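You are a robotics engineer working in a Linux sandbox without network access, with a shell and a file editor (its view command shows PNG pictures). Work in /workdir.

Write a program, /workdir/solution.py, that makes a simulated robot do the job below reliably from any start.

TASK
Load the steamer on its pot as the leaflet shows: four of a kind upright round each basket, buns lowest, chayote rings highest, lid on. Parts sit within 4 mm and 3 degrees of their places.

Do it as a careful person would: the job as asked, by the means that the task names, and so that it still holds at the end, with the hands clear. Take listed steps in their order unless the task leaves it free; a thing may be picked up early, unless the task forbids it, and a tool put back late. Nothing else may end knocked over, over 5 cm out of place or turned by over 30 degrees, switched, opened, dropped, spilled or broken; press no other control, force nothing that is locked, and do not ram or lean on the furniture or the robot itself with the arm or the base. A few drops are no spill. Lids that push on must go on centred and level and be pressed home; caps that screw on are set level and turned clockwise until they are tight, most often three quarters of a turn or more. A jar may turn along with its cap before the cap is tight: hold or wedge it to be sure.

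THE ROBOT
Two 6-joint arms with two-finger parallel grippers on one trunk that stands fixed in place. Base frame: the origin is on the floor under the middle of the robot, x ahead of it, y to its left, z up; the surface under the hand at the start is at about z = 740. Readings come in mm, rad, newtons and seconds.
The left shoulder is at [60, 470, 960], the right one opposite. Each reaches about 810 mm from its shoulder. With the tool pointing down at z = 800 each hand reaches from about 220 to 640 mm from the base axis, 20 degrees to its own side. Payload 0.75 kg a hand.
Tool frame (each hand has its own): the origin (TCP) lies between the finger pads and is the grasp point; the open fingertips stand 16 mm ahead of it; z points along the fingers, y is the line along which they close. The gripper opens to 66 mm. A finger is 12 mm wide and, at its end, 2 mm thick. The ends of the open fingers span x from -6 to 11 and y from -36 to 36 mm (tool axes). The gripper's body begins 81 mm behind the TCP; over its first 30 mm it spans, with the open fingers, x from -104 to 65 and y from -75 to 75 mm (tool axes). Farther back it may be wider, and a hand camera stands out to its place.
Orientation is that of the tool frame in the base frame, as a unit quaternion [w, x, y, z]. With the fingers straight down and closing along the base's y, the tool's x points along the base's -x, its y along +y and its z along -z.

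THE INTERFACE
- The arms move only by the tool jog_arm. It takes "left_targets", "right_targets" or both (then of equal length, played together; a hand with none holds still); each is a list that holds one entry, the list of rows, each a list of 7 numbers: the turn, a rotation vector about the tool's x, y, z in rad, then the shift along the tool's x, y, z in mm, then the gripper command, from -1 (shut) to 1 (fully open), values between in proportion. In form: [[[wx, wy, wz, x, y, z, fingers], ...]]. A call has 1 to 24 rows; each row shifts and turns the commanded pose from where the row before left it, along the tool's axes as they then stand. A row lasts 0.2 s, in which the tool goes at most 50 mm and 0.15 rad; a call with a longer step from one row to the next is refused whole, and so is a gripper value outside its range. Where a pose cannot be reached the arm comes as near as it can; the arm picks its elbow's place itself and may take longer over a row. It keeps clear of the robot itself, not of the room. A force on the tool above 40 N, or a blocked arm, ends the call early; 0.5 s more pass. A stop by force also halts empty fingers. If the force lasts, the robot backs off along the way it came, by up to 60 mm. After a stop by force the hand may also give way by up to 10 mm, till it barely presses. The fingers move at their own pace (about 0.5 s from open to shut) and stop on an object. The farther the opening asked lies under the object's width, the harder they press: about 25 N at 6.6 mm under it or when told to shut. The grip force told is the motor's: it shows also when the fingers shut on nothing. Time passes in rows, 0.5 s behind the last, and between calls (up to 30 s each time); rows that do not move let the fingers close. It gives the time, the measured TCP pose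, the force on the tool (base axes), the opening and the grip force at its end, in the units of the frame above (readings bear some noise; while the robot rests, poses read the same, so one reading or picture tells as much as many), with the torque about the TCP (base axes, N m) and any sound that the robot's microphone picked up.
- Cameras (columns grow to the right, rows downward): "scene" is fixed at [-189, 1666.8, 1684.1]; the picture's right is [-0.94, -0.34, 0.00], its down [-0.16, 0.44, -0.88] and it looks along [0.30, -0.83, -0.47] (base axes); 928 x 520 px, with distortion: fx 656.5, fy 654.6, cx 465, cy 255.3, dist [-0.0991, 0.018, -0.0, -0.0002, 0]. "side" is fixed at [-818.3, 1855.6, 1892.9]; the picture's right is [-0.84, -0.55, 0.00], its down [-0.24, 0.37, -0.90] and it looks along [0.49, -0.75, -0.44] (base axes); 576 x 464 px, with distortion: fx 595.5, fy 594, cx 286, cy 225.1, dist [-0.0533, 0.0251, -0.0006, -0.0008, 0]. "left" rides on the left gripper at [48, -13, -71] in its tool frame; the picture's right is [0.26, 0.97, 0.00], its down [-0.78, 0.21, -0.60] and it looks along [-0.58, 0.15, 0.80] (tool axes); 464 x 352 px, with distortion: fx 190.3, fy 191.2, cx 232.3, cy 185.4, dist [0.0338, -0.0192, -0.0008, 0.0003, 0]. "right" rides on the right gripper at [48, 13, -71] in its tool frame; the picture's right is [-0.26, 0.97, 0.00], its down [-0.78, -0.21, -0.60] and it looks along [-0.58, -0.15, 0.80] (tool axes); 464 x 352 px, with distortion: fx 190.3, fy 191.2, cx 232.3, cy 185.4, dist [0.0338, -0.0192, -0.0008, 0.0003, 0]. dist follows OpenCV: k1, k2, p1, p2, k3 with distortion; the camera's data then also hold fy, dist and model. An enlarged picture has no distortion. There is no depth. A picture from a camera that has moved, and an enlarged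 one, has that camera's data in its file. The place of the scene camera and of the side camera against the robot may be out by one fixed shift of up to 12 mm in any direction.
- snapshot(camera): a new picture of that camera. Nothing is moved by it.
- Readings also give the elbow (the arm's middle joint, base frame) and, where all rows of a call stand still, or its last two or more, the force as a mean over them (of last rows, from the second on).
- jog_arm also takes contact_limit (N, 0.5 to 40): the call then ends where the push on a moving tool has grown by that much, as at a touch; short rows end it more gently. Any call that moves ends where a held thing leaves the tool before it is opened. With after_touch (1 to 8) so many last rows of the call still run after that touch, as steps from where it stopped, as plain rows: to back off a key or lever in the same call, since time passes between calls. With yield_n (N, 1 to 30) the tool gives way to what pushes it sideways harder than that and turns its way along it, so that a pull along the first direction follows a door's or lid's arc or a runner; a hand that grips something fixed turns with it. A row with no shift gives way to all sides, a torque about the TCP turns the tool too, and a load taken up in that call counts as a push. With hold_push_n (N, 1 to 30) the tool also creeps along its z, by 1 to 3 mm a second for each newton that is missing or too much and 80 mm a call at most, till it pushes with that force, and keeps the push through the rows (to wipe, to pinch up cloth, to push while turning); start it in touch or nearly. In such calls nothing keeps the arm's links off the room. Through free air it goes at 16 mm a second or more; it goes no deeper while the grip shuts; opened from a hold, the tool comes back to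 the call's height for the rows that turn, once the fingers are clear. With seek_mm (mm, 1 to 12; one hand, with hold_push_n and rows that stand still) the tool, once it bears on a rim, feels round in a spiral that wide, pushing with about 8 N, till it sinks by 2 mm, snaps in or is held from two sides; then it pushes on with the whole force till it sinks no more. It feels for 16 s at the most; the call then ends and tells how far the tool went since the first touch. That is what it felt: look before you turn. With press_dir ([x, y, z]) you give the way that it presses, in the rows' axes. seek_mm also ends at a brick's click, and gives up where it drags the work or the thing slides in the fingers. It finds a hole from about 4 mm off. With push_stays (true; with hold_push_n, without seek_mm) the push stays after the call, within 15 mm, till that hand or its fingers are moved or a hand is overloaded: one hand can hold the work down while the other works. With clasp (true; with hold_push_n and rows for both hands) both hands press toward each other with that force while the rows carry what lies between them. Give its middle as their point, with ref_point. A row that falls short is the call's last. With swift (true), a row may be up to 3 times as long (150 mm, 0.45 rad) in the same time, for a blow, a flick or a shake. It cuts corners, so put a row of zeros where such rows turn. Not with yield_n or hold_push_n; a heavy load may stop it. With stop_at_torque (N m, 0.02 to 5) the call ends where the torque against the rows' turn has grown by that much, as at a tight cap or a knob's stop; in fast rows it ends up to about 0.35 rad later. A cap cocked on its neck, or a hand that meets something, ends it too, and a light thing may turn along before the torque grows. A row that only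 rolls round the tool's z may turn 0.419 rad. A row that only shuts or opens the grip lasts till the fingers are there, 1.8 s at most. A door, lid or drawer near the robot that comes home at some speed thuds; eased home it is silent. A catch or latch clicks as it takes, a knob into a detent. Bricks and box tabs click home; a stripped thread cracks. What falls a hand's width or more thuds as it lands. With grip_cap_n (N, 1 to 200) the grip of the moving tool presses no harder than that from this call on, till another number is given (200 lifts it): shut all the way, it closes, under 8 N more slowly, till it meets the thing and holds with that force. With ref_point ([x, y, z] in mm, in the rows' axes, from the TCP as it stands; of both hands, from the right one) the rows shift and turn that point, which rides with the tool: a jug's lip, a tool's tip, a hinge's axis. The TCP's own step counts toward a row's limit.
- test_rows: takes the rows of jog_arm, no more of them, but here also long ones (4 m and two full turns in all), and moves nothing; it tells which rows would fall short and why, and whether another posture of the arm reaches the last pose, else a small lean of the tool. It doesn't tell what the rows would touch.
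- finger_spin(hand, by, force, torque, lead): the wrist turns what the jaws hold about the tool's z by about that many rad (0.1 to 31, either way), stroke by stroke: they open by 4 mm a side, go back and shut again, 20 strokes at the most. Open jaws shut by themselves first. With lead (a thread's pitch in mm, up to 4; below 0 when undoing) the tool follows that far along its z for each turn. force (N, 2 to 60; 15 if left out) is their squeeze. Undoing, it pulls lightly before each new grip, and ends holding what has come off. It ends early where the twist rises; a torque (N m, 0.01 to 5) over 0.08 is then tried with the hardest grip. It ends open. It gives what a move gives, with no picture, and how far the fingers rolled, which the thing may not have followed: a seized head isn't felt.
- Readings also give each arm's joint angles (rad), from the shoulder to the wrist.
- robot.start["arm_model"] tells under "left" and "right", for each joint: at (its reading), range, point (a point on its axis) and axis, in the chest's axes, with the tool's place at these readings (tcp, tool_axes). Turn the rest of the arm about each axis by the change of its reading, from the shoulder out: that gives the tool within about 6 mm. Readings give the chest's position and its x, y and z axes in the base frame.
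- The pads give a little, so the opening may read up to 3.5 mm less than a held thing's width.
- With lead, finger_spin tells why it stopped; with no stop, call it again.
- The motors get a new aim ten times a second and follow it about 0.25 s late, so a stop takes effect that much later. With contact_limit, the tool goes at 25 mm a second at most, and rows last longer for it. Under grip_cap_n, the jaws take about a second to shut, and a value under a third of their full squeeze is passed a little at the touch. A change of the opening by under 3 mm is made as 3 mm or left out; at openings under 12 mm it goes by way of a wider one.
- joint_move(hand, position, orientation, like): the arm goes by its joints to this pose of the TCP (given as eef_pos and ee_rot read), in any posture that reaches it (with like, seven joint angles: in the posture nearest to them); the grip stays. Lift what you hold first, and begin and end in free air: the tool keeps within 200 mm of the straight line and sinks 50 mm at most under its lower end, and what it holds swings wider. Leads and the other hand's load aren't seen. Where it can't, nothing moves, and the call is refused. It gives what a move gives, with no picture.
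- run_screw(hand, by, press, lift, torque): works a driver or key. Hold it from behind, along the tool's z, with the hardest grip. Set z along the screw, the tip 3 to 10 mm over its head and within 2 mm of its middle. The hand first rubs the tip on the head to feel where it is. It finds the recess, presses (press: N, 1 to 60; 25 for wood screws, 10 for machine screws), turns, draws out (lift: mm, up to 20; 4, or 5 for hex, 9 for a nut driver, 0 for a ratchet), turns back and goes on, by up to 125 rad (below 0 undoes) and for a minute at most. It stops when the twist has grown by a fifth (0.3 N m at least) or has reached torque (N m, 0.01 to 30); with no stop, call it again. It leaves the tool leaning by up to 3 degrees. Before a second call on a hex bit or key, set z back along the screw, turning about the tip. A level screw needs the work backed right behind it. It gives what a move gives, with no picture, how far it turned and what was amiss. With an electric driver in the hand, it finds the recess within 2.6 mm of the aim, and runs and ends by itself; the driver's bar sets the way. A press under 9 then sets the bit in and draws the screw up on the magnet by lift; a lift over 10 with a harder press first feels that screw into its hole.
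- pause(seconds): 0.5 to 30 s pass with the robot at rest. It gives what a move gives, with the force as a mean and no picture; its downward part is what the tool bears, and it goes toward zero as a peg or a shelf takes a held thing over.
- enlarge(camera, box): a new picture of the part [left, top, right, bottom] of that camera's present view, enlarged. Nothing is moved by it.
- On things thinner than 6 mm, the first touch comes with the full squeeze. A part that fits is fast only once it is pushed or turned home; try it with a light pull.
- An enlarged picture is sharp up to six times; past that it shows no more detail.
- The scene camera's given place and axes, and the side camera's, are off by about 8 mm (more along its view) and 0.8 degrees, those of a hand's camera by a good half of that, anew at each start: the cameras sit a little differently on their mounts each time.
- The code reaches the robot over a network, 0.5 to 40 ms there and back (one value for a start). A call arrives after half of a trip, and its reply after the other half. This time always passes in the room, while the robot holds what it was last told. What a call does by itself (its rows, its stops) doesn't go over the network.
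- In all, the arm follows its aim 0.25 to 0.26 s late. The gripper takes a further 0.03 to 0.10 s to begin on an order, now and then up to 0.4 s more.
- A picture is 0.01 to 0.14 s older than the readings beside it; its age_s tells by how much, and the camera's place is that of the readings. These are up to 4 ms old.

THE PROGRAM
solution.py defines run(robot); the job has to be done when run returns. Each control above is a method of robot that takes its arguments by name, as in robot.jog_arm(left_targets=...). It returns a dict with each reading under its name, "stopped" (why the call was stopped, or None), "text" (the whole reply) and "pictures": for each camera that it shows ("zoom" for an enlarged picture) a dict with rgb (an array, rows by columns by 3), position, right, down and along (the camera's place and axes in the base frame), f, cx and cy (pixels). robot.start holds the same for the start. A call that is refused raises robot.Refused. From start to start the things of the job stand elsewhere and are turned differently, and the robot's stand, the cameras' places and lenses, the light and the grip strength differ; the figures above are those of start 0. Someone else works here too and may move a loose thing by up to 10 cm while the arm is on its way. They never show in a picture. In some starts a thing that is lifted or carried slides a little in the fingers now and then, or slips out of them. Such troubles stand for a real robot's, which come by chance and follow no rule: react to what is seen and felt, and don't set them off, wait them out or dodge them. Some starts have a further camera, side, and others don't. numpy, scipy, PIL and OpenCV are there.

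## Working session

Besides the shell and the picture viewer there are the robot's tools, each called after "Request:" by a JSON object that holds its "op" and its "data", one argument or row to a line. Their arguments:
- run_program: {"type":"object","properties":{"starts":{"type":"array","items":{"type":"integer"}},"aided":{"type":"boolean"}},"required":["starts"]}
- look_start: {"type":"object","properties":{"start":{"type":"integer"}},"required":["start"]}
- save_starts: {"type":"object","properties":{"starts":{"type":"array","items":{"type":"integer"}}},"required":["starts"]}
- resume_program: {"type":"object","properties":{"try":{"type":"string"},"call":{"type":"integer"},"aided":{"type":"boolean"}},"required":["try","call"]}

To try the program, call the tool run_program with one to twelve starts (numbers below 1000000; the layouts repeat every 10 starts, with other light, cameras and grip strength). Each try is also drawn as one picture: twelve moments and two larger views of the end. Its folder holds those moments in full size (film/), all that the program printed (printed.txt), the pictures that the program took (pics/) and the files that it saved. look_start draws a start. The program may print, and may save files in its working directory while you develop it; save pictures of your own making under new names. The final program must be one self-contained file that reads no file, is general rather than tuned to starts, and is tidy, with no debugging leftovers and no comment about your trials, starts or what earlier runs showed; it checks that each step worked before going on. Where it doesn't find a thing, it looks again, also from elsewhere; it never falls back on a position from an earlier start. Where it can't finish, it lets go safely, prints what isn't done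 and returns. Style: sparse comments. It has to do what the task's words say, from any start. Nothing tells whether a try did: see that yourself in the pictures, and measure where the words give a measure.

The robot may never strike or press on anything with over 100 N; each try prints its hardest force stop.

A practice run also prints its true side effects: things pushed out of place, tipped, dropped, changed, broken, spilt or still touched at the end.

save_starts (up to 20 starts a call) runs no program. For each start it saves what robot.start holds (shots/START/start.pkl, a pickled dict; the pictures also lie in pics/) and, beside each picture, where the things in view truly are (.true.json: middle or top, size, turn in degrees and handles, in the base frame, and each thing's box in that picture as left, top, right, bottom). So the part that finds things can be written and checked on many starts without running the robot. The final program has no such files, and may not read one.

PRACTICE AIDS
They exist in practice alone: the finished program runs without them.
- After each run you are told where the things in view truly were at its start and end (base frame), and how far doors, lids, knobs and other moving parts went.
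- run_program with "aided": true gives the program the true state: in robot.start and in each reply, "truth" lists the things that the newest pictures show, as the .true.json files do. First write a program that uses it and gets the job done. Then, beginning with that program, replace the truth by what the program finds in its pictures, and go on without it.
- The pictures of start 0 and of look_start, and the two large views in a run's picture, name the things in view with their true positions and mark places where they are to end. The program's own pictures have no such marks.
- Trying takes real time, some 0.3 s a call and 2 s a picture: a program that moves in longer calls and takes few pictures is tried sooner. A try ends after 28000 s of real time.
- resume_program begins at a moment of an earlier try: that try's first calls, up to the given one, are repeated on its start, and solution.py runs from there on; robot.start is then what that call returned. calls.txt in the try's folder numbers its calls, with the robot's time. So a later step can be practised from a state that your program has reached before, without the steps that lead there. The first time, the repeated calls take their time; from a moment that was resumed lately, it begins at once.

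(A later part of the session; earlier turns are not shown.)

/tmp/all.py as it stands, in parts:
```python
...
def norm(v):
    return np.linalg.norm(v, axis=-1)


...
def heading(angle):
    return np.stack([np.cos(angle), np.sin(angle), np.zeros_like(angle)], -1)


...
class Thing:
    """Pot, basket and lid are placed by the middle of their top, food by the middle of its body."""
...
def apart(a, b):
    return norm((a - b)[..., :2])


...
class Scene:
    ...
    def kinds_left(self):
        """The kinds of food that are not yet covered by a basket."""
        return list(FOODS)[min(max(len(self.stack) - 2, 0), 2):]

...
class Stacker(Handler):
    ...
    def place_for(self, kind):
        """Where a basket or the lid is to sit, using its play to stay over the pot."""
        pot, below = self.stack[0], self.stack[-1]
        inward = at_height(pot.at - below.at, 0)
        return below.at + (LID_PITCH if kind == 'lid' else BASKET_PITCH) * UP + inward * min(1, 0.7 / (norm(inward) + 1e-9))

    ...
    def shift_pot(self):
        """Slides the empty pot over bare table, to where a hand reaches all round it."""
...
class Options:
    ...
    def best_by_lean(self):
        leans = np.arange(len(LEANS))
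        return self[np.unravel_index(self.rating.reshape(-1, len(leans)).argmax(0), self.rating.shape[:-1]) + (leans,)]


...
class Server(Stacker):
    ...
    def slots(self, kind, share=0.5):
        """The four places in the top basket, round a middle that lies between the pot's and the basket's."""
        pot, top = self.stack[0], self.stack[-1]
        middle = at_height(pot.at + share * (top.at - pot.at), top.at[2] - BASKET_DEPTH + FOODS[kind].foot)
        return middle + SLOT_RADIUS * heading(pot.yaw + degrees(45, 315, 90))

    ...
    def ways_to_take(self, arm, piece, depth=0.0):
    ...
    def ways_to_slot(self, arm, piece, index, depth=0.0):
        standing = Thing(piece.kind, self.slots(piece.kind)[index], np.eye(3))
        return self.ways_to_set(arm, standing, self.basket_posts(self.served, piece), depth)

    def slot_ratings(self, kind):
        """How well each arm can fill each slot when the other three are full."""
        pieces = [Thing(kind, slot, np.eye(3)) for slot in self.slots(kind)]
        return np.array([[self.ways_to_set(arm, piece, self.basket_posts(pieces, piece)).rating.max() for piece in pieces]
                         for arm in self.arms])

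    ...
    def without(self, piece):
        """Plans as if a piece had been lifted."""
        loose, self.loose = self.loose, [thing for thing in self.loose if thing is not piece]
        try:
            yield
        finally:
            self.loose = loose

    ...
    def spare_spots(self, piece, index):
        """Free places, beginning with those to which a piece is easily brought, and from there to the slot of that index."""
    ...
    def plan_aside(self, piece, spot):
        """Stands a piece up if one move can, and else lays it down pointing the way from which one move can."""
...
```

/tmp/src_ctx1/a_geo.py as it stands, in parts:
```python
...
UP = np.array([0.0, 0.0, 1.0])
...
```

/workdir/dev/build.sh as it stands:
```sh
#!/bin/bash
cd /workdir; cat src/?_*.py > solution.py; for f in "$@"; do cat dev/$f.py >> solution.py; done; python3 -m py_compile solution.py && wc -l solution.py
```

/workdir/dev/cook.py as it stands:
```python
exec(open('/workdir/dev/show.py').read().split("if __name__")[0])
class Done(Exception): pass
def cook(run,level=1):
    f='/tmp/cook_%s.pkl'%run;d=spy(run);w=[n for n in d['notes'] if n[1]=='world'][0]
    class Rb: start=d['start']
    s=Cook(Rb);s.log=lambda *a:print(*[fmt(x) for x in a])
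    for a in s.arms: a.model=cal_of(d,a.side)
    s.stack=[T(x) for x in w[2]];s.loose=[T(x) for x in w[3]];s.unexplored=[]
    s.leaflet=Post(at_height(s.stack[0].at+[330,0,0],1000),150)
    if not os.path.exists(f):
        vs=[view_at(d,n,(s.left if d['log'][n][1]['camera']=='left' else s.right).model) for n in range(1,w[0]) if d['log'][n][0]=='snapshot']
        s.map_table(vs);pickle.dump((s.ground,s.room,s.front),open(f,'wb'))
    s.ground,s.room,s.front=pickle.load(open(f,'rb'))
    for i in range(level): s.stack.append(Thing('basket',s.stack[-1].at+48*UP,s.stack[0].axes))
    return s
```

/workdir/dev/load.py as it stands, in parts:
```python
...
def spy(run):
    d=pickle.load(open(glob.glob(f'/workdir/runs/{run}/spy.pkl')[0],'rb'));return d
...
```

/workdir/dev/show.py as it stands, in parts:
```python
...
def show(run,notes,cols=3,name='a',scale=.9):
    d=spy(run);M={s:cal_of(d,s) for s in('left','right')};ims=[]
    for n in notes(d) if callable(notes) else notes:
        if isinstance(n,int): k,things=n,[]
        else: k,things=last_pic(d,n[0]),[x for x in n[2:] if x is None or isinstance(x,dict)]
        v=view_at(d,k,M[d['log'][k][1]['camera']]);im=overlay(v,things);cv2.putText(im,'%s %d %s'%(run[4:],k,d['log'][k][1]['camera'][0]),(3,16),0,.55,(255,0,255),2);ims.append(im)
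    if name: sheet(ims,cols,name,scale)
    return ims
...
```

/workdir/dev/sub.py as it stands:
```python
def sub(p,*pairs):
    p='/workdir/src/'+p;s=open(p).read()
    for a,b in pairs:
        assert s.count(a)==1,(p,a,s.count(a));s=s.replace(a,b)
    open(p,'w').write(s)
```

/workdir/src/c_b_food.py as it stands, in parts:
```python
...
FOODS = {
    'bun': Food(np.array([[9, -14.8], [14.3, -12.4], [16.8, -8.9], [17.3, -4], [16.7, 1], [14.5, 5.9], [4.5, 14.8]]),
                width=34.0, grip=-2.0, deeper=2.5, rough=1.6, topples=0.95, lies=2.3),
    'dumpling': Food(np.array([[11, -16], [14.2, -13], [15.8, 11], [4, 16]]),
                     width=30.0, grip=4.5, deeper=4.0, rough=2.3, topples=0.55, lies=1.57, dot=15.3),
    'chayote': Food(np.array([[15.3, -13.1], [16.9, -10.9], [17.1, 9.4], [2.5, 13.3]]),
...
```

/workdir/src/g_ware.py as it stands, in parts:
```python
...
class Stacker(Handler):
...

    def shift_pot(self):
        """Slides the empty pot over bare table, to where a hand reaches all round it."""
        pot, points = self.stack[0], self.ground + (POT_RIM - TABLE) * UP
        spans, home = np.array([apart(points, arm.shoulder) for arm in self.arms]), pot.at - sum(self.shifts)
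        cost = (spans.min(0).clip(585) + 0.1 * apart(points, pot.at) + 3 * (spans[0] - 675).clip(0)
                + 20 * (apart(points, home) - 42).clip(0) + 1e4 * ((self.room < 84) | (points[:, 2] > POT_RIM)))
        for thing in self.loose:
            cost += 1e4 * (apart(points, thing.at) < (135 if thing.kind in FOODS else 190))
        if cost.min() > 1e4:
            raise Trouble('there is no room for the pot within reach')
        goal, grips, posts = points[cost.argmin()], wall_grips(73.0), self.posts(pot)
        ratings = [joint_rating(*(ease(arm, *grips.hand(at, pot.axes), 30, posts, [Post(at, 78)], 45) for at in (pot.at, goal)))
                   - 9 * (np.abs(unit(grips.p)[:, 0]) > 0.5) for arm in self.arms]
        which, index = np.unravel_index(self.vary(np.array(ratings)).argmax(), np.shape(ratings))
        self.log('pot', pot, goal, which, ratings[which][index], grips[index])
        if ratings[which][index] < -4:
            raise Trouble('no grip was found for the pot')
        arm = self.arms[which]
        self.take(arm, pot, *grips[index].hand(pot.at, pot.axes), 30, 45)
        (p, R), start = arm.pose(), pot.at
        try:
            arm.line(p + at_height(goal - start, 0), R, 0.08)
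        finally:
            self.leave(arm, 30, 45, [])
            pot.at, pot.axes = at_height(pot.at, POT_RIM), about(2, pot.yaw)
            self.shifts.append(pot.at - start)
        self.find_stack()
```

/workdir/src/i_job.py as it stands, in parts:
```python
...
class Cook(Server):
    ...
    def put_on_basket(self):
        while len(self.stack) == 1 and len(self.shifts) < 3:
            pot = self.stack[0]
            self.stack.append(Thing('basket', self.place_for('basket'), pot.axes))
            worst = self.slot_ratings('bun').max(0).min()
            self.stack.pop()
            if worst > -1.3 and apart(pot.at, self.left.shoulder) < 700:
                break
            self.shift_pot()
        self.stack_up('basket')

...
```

```bash
cd /workdir && cat > /tmp/m2.py <<'EOF'
exec(open('/workdir/dev/cook.py').read())
import time
def trial(run,shift=(0,0),levels=(1,3)):
    out=[]
    for level in levels:
        s=cook(run,level);s.log=lambda *a:None
        for t in s.stack: t.at=t.at+[*shift,0]
        if any(apart(t.at,s.stack[0].at)<(98 if t.kind in FOODS else 155) for t in s.loose): return None
        if s.room[apart(s.ground,s.stack[0].at).argmin()]<60: return None
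        bs=sorted((t for t in s.loose if t.kind=='basket'),key=lambda t:apart(t.at,s.stack[0].at-[200,0,0]))[:level]
        kind=list(FOODS)[level-1]
        s.loose=[t for t in s.loose if t not in bs and (t.kind not in FOODS or t.kind in s.kinds_left())]
        ratings=s.slot_ratings(kind)
        if level==1 and (ratings.max(0).min()<=-1.3 or apart(s.stack[0].at,s.left.shoulder)>=700): return ['shift']
        piece=max((t for t in s.loose if t.kind==kind),key=lambda t:-apart(t.at,s.right.shoulder))
        index=(ratings[0]-ratings[1]).argmax()
        s.served=[Thing(kind,x,np.eye(3)) for i,x in enumerate(s.slots(kind)) if i!=index]
        t0=time.time();spot=next(s.spare_spots(piece,index),None)
        if spot is None: out.append('none');continue
        st=Thing(kind,spot+FOODS[kind].foot*UP,np.eye(3));r=s.plan_aside(piece,spot).rating
        with s.without(piece): on=max(np.minimum(s.ways_to_take(a,st).best_by_lean().rating,s.ways_to_slot(a,piece,index).rating).max() for a in s.arms)
        out.append('(%.0f,%.0f r%.0f) %.0f/%.0f[%.0f %.0f] %.0fs%s'%(*spot[:2],s.room[apart(s.ground,spot).argmin()],r,on,*ratings[:,index],time.time()-t0,' BAD' if min(r,on)<-2 else ''))
    return out
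if __name__=='__main__':
    print(125,*trial('023_start125'),sep=' | ')
    for n in map(int,sys.argv[1:]):
        for a in range(0,360,45):
            sh=(85*heading(np.radians(a)))[:2].round();r=trial('023_start%d'%n,sh)
            if r and r!=['shift']: print(n,sh,*r,sep=' | ',flush=True)
EOF
(python3 /tmp/m2.py 130 121 122 123 124 > /tmp/m2a.txt &  python3 /tmp/m2.py 126 127 128 129 > /tmp/m2b.txt; wait); cat /tmp/m2a.txt /tmp/m2b.txt
```

```text
125 | (300,184 r28) 6/4[4 0] 2s | (548,108 r95) 7/3[5 0] 1s
130 | [85.  0.] | (270,-1 r56) 8/1[1 -99] 1s | (270,-1 r56) 8/3[3 -99] 1s
130 | [60. 60.] | (270,-1 r56) 8/4[4 -99] 1s | (270,-1 r56) 8/5[5 -99] 1s
130 | [ 0. 85.] | (270,-1 r56) 8/4[4 -99] 1s | (270,-1 r56) 8/5[5 -99] 1s
130 | [-60.  60.] | (270,-1 r56) 8/4[4 -13] 1s | (270,-1 r56) 8/5[5 -15] 1s
130 | [-85.   0.] | (238,3 r24) 7/4[4 -8] 2s | (266,-21 r52) 8/5[5 -8] 1s
130 | [-60. -60.] | (270,119 r56) 7/4[4 1] 1s | (270,119 r56) 7/5[5 2] 1s
121 | [60. 60.] | (287,1 r58) 8/1[1 -42] 1s | (287,1 r58) 8/3[3 -37] 1s
121 | [-60.  60.] | (287,1 r58) 8/4[4 -9] 1s | (287,1 r58) 8/5[5 -9] 1s
121 | [-85.   0.] | (287,145 r56) 7/4[4 1] 1s | (287,-55 r52) 8/5[5 3] 1s
121 | [-60. -60.] | (283,33 r55) 8/2[0 2] 1s | (283,33 r55) 8/5[3 5] 1s
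122 | [60. 60.] | (328,-1 r56) 8/2[2 -99] 1s | (328,-1 r56) 8/4[4 -99] 1s
122 | [ 0. 85.] | (328,-1 r56) 8/4[4 -99] 1s | (328,-1 r56) 8/5[5 -99] 1s
122 | [-60.  60.] | (328,-1 r56) 8/4[4 -36] 1s | (328,-1 r56) 8/5[5 -31] 1s
122 | [-85.   0.] | (316,-25 r44) 8/3[3 -10] 1s | (316,-25 r44) 8/5[5 -9] 1s
122 | [-60. -60.] | (332,143 r56) 6/1[1 -7] 1s | (332,143 r56) 7/4[4 -8] 1s
123 | [ 0. 85.] | (382,35 r56) 7/4[4 -99] 1s | (382,35 r56) 7/5[5 -99] 1s
123 | [-60.  60.] | (382,35 r56) 7/4[4 -99] 1s | (382,35 r56) 7/5[5 -99] 1s
123 | [-85.   0.] | (358,-5 r31) 8/4[4 -28] 1s | (422,-85 r56) 8/4[5 -16] 1s
123 | [-60. -60.] | (354,-13 r28) 8/1[1 -14] 1s | (422,-93 r56) 8/3[3 -9] 1s
124 | [85.  0.] | (287,32 r55) 8/1[1 -99] 1s | (287,32 r55) 8/4[4 -99] 1s
124 | [60. 60.] | (287,32 r55) 8/4[4 -99] 1s | (287,32 r55) 8/5[5 -99] 1s
124 | [ 0. 85.] | (287,32 r55) 8/4[4 -99] 1s | (287,32 r55) 8/5[5 -99] 1s
124 | [-60.  60.] | (287,32 r55) 8/4[4 -99] 1s | (287,32 r55) 8/5[5 -99] 1s
124 | [-85.   0.] | (279,24 r48) 8/4[4 -11] 1s | (279,24 r48) 8/5[5 -13] 1s
124 | [-60. -60.] | (275,24 r46) 8/4[4 -9] 1s | (315,-76 r56) 8/5[5 -9] 1s
124 | [ -0. -85.] | (287,32 r55) 8/1[1 -9] 1s | (287,32 r55) 8/4[4 -10] 1s
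125 | (300,184 r28) 6/4[4 0] 2s | (548,108 r95) 7/3[5 0] 1s
126 | [-60.  60.] | (327,-19 r56) 8/1[1 -9] 1s | (327,-19 r56) 8/2[2 -8] 1s
126 | [-85.   0.] | (331,61 r53) 7/1[-2 1] 1s | (331,61 r53) 7/2[-0 3] 1s
127 | [85.  0.] | (275,44 r57) 8/4[4 -20] 1s | (275,36 r56) 7/5[5 -15] 1s
127 | [60. 60.] | (275,44 r57) 8/4[4 -99] 1s | (275,36 r56) 7/5[5 -99] 1s
127 | [ 0. 85.] | (275,44 r57) 8/4[4 -40] 1s | (275,36 r56) 7/5[5 -99] 1s
127 | [-60.  60.] | (415,28 r56) 7/4[4 -10] 1s | (263,16 r44) 7/5[5 -9] 1s
127 | [-85.   0.] | (443,28 r56) 7/4[4 -3] 1s | (443,28 r56) 7/4[5 -7] 1s
127 | [ 60. -60.] | (275,44 r57) 8/3[3 -6] 1s | (275,36 r56) 7/4[4 -8] 1s
128 | [-60.  60.] | (343,-49 r56) 8/3[3 -9] 1s | (343,-49 r56) 8/5[5 -9] 1s
128 | [-85.   0.] | (315,155 r28) 3/4[4 1] 4s | (339,-117 r52) 8/3[5 3] 1s
128 | [-60. -60.] | (563,-109 r56) 7/2[1 2] 1s | (343,111 r57) 7/3[3 5] 1s
128 | [ -0. -85.] | (339,15 r56) 8/1[-9 1] 1s | (339,15 r56) 8/4[-7 4] 1s
129 | [ 0. 85.] | (337,-6 r56) 8/3[3 -9] 1s | (337,-6 r56) 8/3[3 -9] 1s
129 | [-60.  60.] | (313,110 r32) 7/3[4 0] 2s | (337,-106 r56) 8/4[4 1] 1s
129 | [-85.   0.] | (541,-106 r72) 7/4[2 4] 1s | (333,90 r52) 7/4[4 5] 1s
129 | [-60. -60.] | (337,46 r56) 7/4[-5 4] 1s | (337,46 r56) 8/5[-4 5] 1s
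```

```bash
cd /workdir && sh dev/build.sh spy && cat > /tmp/m3.py <<'EOF'
exec(open('/workdir/dev/show.py').read().split("if __name__")[0])
for f in sorted(glob.glob('/workdir/runs/02[0-3]_*/spy.pkl')):
    run=f.split('/')[-2];d=pickle.load(open(f,'rb'));P=[]
    for n,(name,k,r) in enumerate([('s',0,d['start'])]+d['log']):
        if isinstance(r,dict):
            for t in r.get('truth') or []:
                if 'pot' in t['name'] and (not P or norm(np.array(t['centre'])-P[-1][1])>8): P.append((n,np.array(t['centre'])))
    if len(P)>1: print(run,[(n,p[:2].round().tolist()) for n,p in P])
print(len(glob.glob('/workdir/runs/02[0-3]_*/spy.pkl')))
EOF
python3 /tmp/m3.py
```

```text
2406 solution.py
020_start6 [(0, [542.0, -19.0]), (76, [529.0, -29.0]), (77, [508.0, -37.0])]
021_start106 [(0, [542.0, -19.0]), (82, [527.0, -32.0]), (83, [506.0, -40.0])]
022_start116 [(0, [542.0, -19.0]), (77, [527.0, -32.0]), (78, [505.0, -40.0])]
023_start125 [(0, [493.0, 39.0]), (12, [413.0, 37.0])]
023_start126 [(0, [542.0, -19.0]), (78, [527.0, -32.0]), (79, [506.0, -40.0])]
44
```

```bash
cd /workdir && cat > /tmp/m4.py <<'EOF'
exec(open('/workdir/dev/cook.py').read())
def trial(run,shift):
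    s=cook(run,0);s.log=lambda *a:None;pot=s.stack[0];pot.at=pot.at+[*shift,0]
    if any(apart(t.at,pot.at)<(98 if t.kind in FOODS else 155) for t in s.loose): return None
    if s.room[apart(s.ground,pot.at).argmin()]<60: return None
    def worst():
        s.stack.append(Thing('basket',s.place_for('basket'),pot.axes));w=s.slot_ratings('bun').max(0).min();s.stack.pop();return w
    w=worst()
    if w>-1.3 and apart(pot.at,s.left.shoulder)<700: return None
    got={}
    def log(*a):
        if a[0]=='pot': got['goal']=a[2];got['r']=a[4]
    s.log=log
    def take(*a): raise Done
    s.take=take;out='%s w%.0f L%.0f'%(pot.at[:2].round(),w,apart(pot.at,s.left.shoulder))
    for i in range(3):
        try: s.shift_pot()
        except Done: pass
        except Trouble as e: out+=' '+str(e);break
        s.shifts.append(got['goal']-pot.at);pot.at=got['goal'];w=worst();out+=' -> %s g%.0f w%.0f L%.0f'%(pot.at[:2].round(),got['r'],w,apart(pot.at,s.left.shoulder))
        if w>-1.3 and apart(pot.at,s.left.shoulder)<700: break
    return out
for n in map(int,sys.argv[1:]):
    for a in range(0,360,45):
        sh=(85*heading(np.radians(a)))[:2].round();r=trial('023_start%d'%n,sh)
        if r: print(n,sh,r,flush=True)
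EOF
(python3 /tmp/m4.py 130 121 122 123 124 > /tmp/m4a.txt &  python3 /tmp/m4.py 126 127 128 129 > /tmp/m4b.txt; wait); cat /tmp/m4a.txt /tmp/m4b.txt
```

```text
130 [ 60. -60.] [514.  19.] w-6 L640 -> [502.  59.] g8 w1 L603
121 [85.  0.] [572.  33.] w-9 L673 -> [539.  57.] g8 w-2 L632 -> [539.  57.] g8 w-2 L632 -> [539.  57.] g8 w-2 L632
121 [ 60. -60.] [547. -27.] w-6 L696 -> [507. -15.] g8 w-1 L659
122 [85.  0.] [589.  87.] w-9 L653 -> [556. 111.] g8 w-0 L612
122 [ -0. -85.] [504.   2.] w-7 L645 -> [484.  39.] g8 w1 L605
122 [ 60. -60.] [564.  27.] w-9 L671 -> [528.  47.] g8 w-4 L631 -> [528.  47.] g8 w-4 L631 -> [528.  47.] g8 w-4 L631
123 [85.  0.] [639. 111.] w-10 L682 -> [606. 135.] g8 w-5 L641 -> [606. 135.] g8 w-5 L641 -> [606. 135.] g8 w-5 L641
123 [60. 60.] [614. 171.] w-2 L630 -> [578. 155.] g8 w1 L607
123 [ -0. -85.] [554.  26.] w-9 L665 -> [522.  51.] g8 w-1 L624
123 [ 60. -60.] [614.  51.] w-16 L695 -> [578.  71.] g8 w-8 L654 -> [578.  71.] g8 w-8 L654 -> [578.  71.] g8 w-8 L654
124 [ 60. -60.] [543.  68.] w-2 L629 -> [507.  88.] g8 w1 L588
126 [85.  0.] [624. -31.] w-28 L754 -> [587. -11.] g7 w-13 L713 -> [587. -11.] g7 w-13 L713 -> [587. -11.] g7 w-13 L713
126 [60. 60.] [599.  29.] w-17 L696 -> [567.   5.] g7 w-11 L688 -> [567.   5.] g8 w-11 L688 -> [567.   5.] g8 w-11 L688
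126 [-60. -60.] [479. -91.] w2 L700 -> [467. -67.] g8 w1 L674
126 [ 60. -60.] [599. -91.] w-9 L778 -> [567. -67.] g8 w-8 L738 -> [567. -67.] g8 w-8 L738 -> [567. -67.] g8 w-8 L738
128 [85.  0.] [568.  31.] w-9 L672 -> [531.  43.] g8 w-2 L636 -> [531.  43.] g8 w-2 L636 -> [531.  43.] g8 w-2 L636
128 [ 60. -60.] [543. -29.] w-3 L695 -> [503. -37.] g8 w1 L673
129 [85.  0.] [570. -30.] w-9 L714 -> [533. -10.] g8 w-9 L674 -> [533. -10.] g8 w-9 L674 -> [533. -10.] g8 w-9 L674
129 [60. 60.] [545.  30.] w-8 L655 -> [505.  22.] g8 w-2 L631 -> [505.  22.] g8 w-2 L631 -> [505.  22.] g8 w-2 L631
129 [ -0. -85.] [ 485. -115.] w4 L723 -> [465. -78.] g8 w3 L681
129 [ 60. -60.] [545. -90.] w0 L741 -> [509. -70.] g8 w1 L702 -> [509. -70.] g8 w1 L702 -> [509. -70.] g8 w1 L702
```

```bash
cd /workdir && cat > /tmp/e4.py <<'EOF'
exec(open('dev/sub.py').read())
sub('i_job.py',
('''        while len(self.stack) == 1 and len(self.shifts) < 3:
            pot = self.stack[0]
''','''        """Stacks a basket; the pot is first slid nearer if need be, by more than a few cm only as a last resort."""
        while len(self.stack) == 1 and len(self.shifts) < 4:
            pot, again = self.stack[0], sum(self.shifts) > 30
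'''),
('''            if worst > -1.3 and apart(pot.at, self.left.shoulder) < 700:
                break
            self.shift_pot()
''','''            if worst > (-3.5 if again else -1.3) and apart(pot.at, self.left.shoulder) < (715 if again else 700):
                break
            self.shift_pot(42 if again else 42 - sum(self.shifts))
'''))
sub('g_ware.py',
("    def shift_pot(self):","    def shift_pot(self, most):"),
('''        spans, home = np.array([apart(points, arm.shoulder) for arm in self.arms]), pot.at - sum(self.shifts)
''','''        spans = np.array([apart(points, arm.shoulder) for arm in self.arms])
'''),
("20 * (apart(points, home) - 42).clip(0)","20 * (apart(points, pot.at) - most).clip(0)"),
("self.shifts.append(pot.at - start)","self.shifts.append(apart(pot.at, start))"))
EOF
python3 /tmp/e4.py && sh dev/build.sh spy
```

```text
2407 solution.py
```

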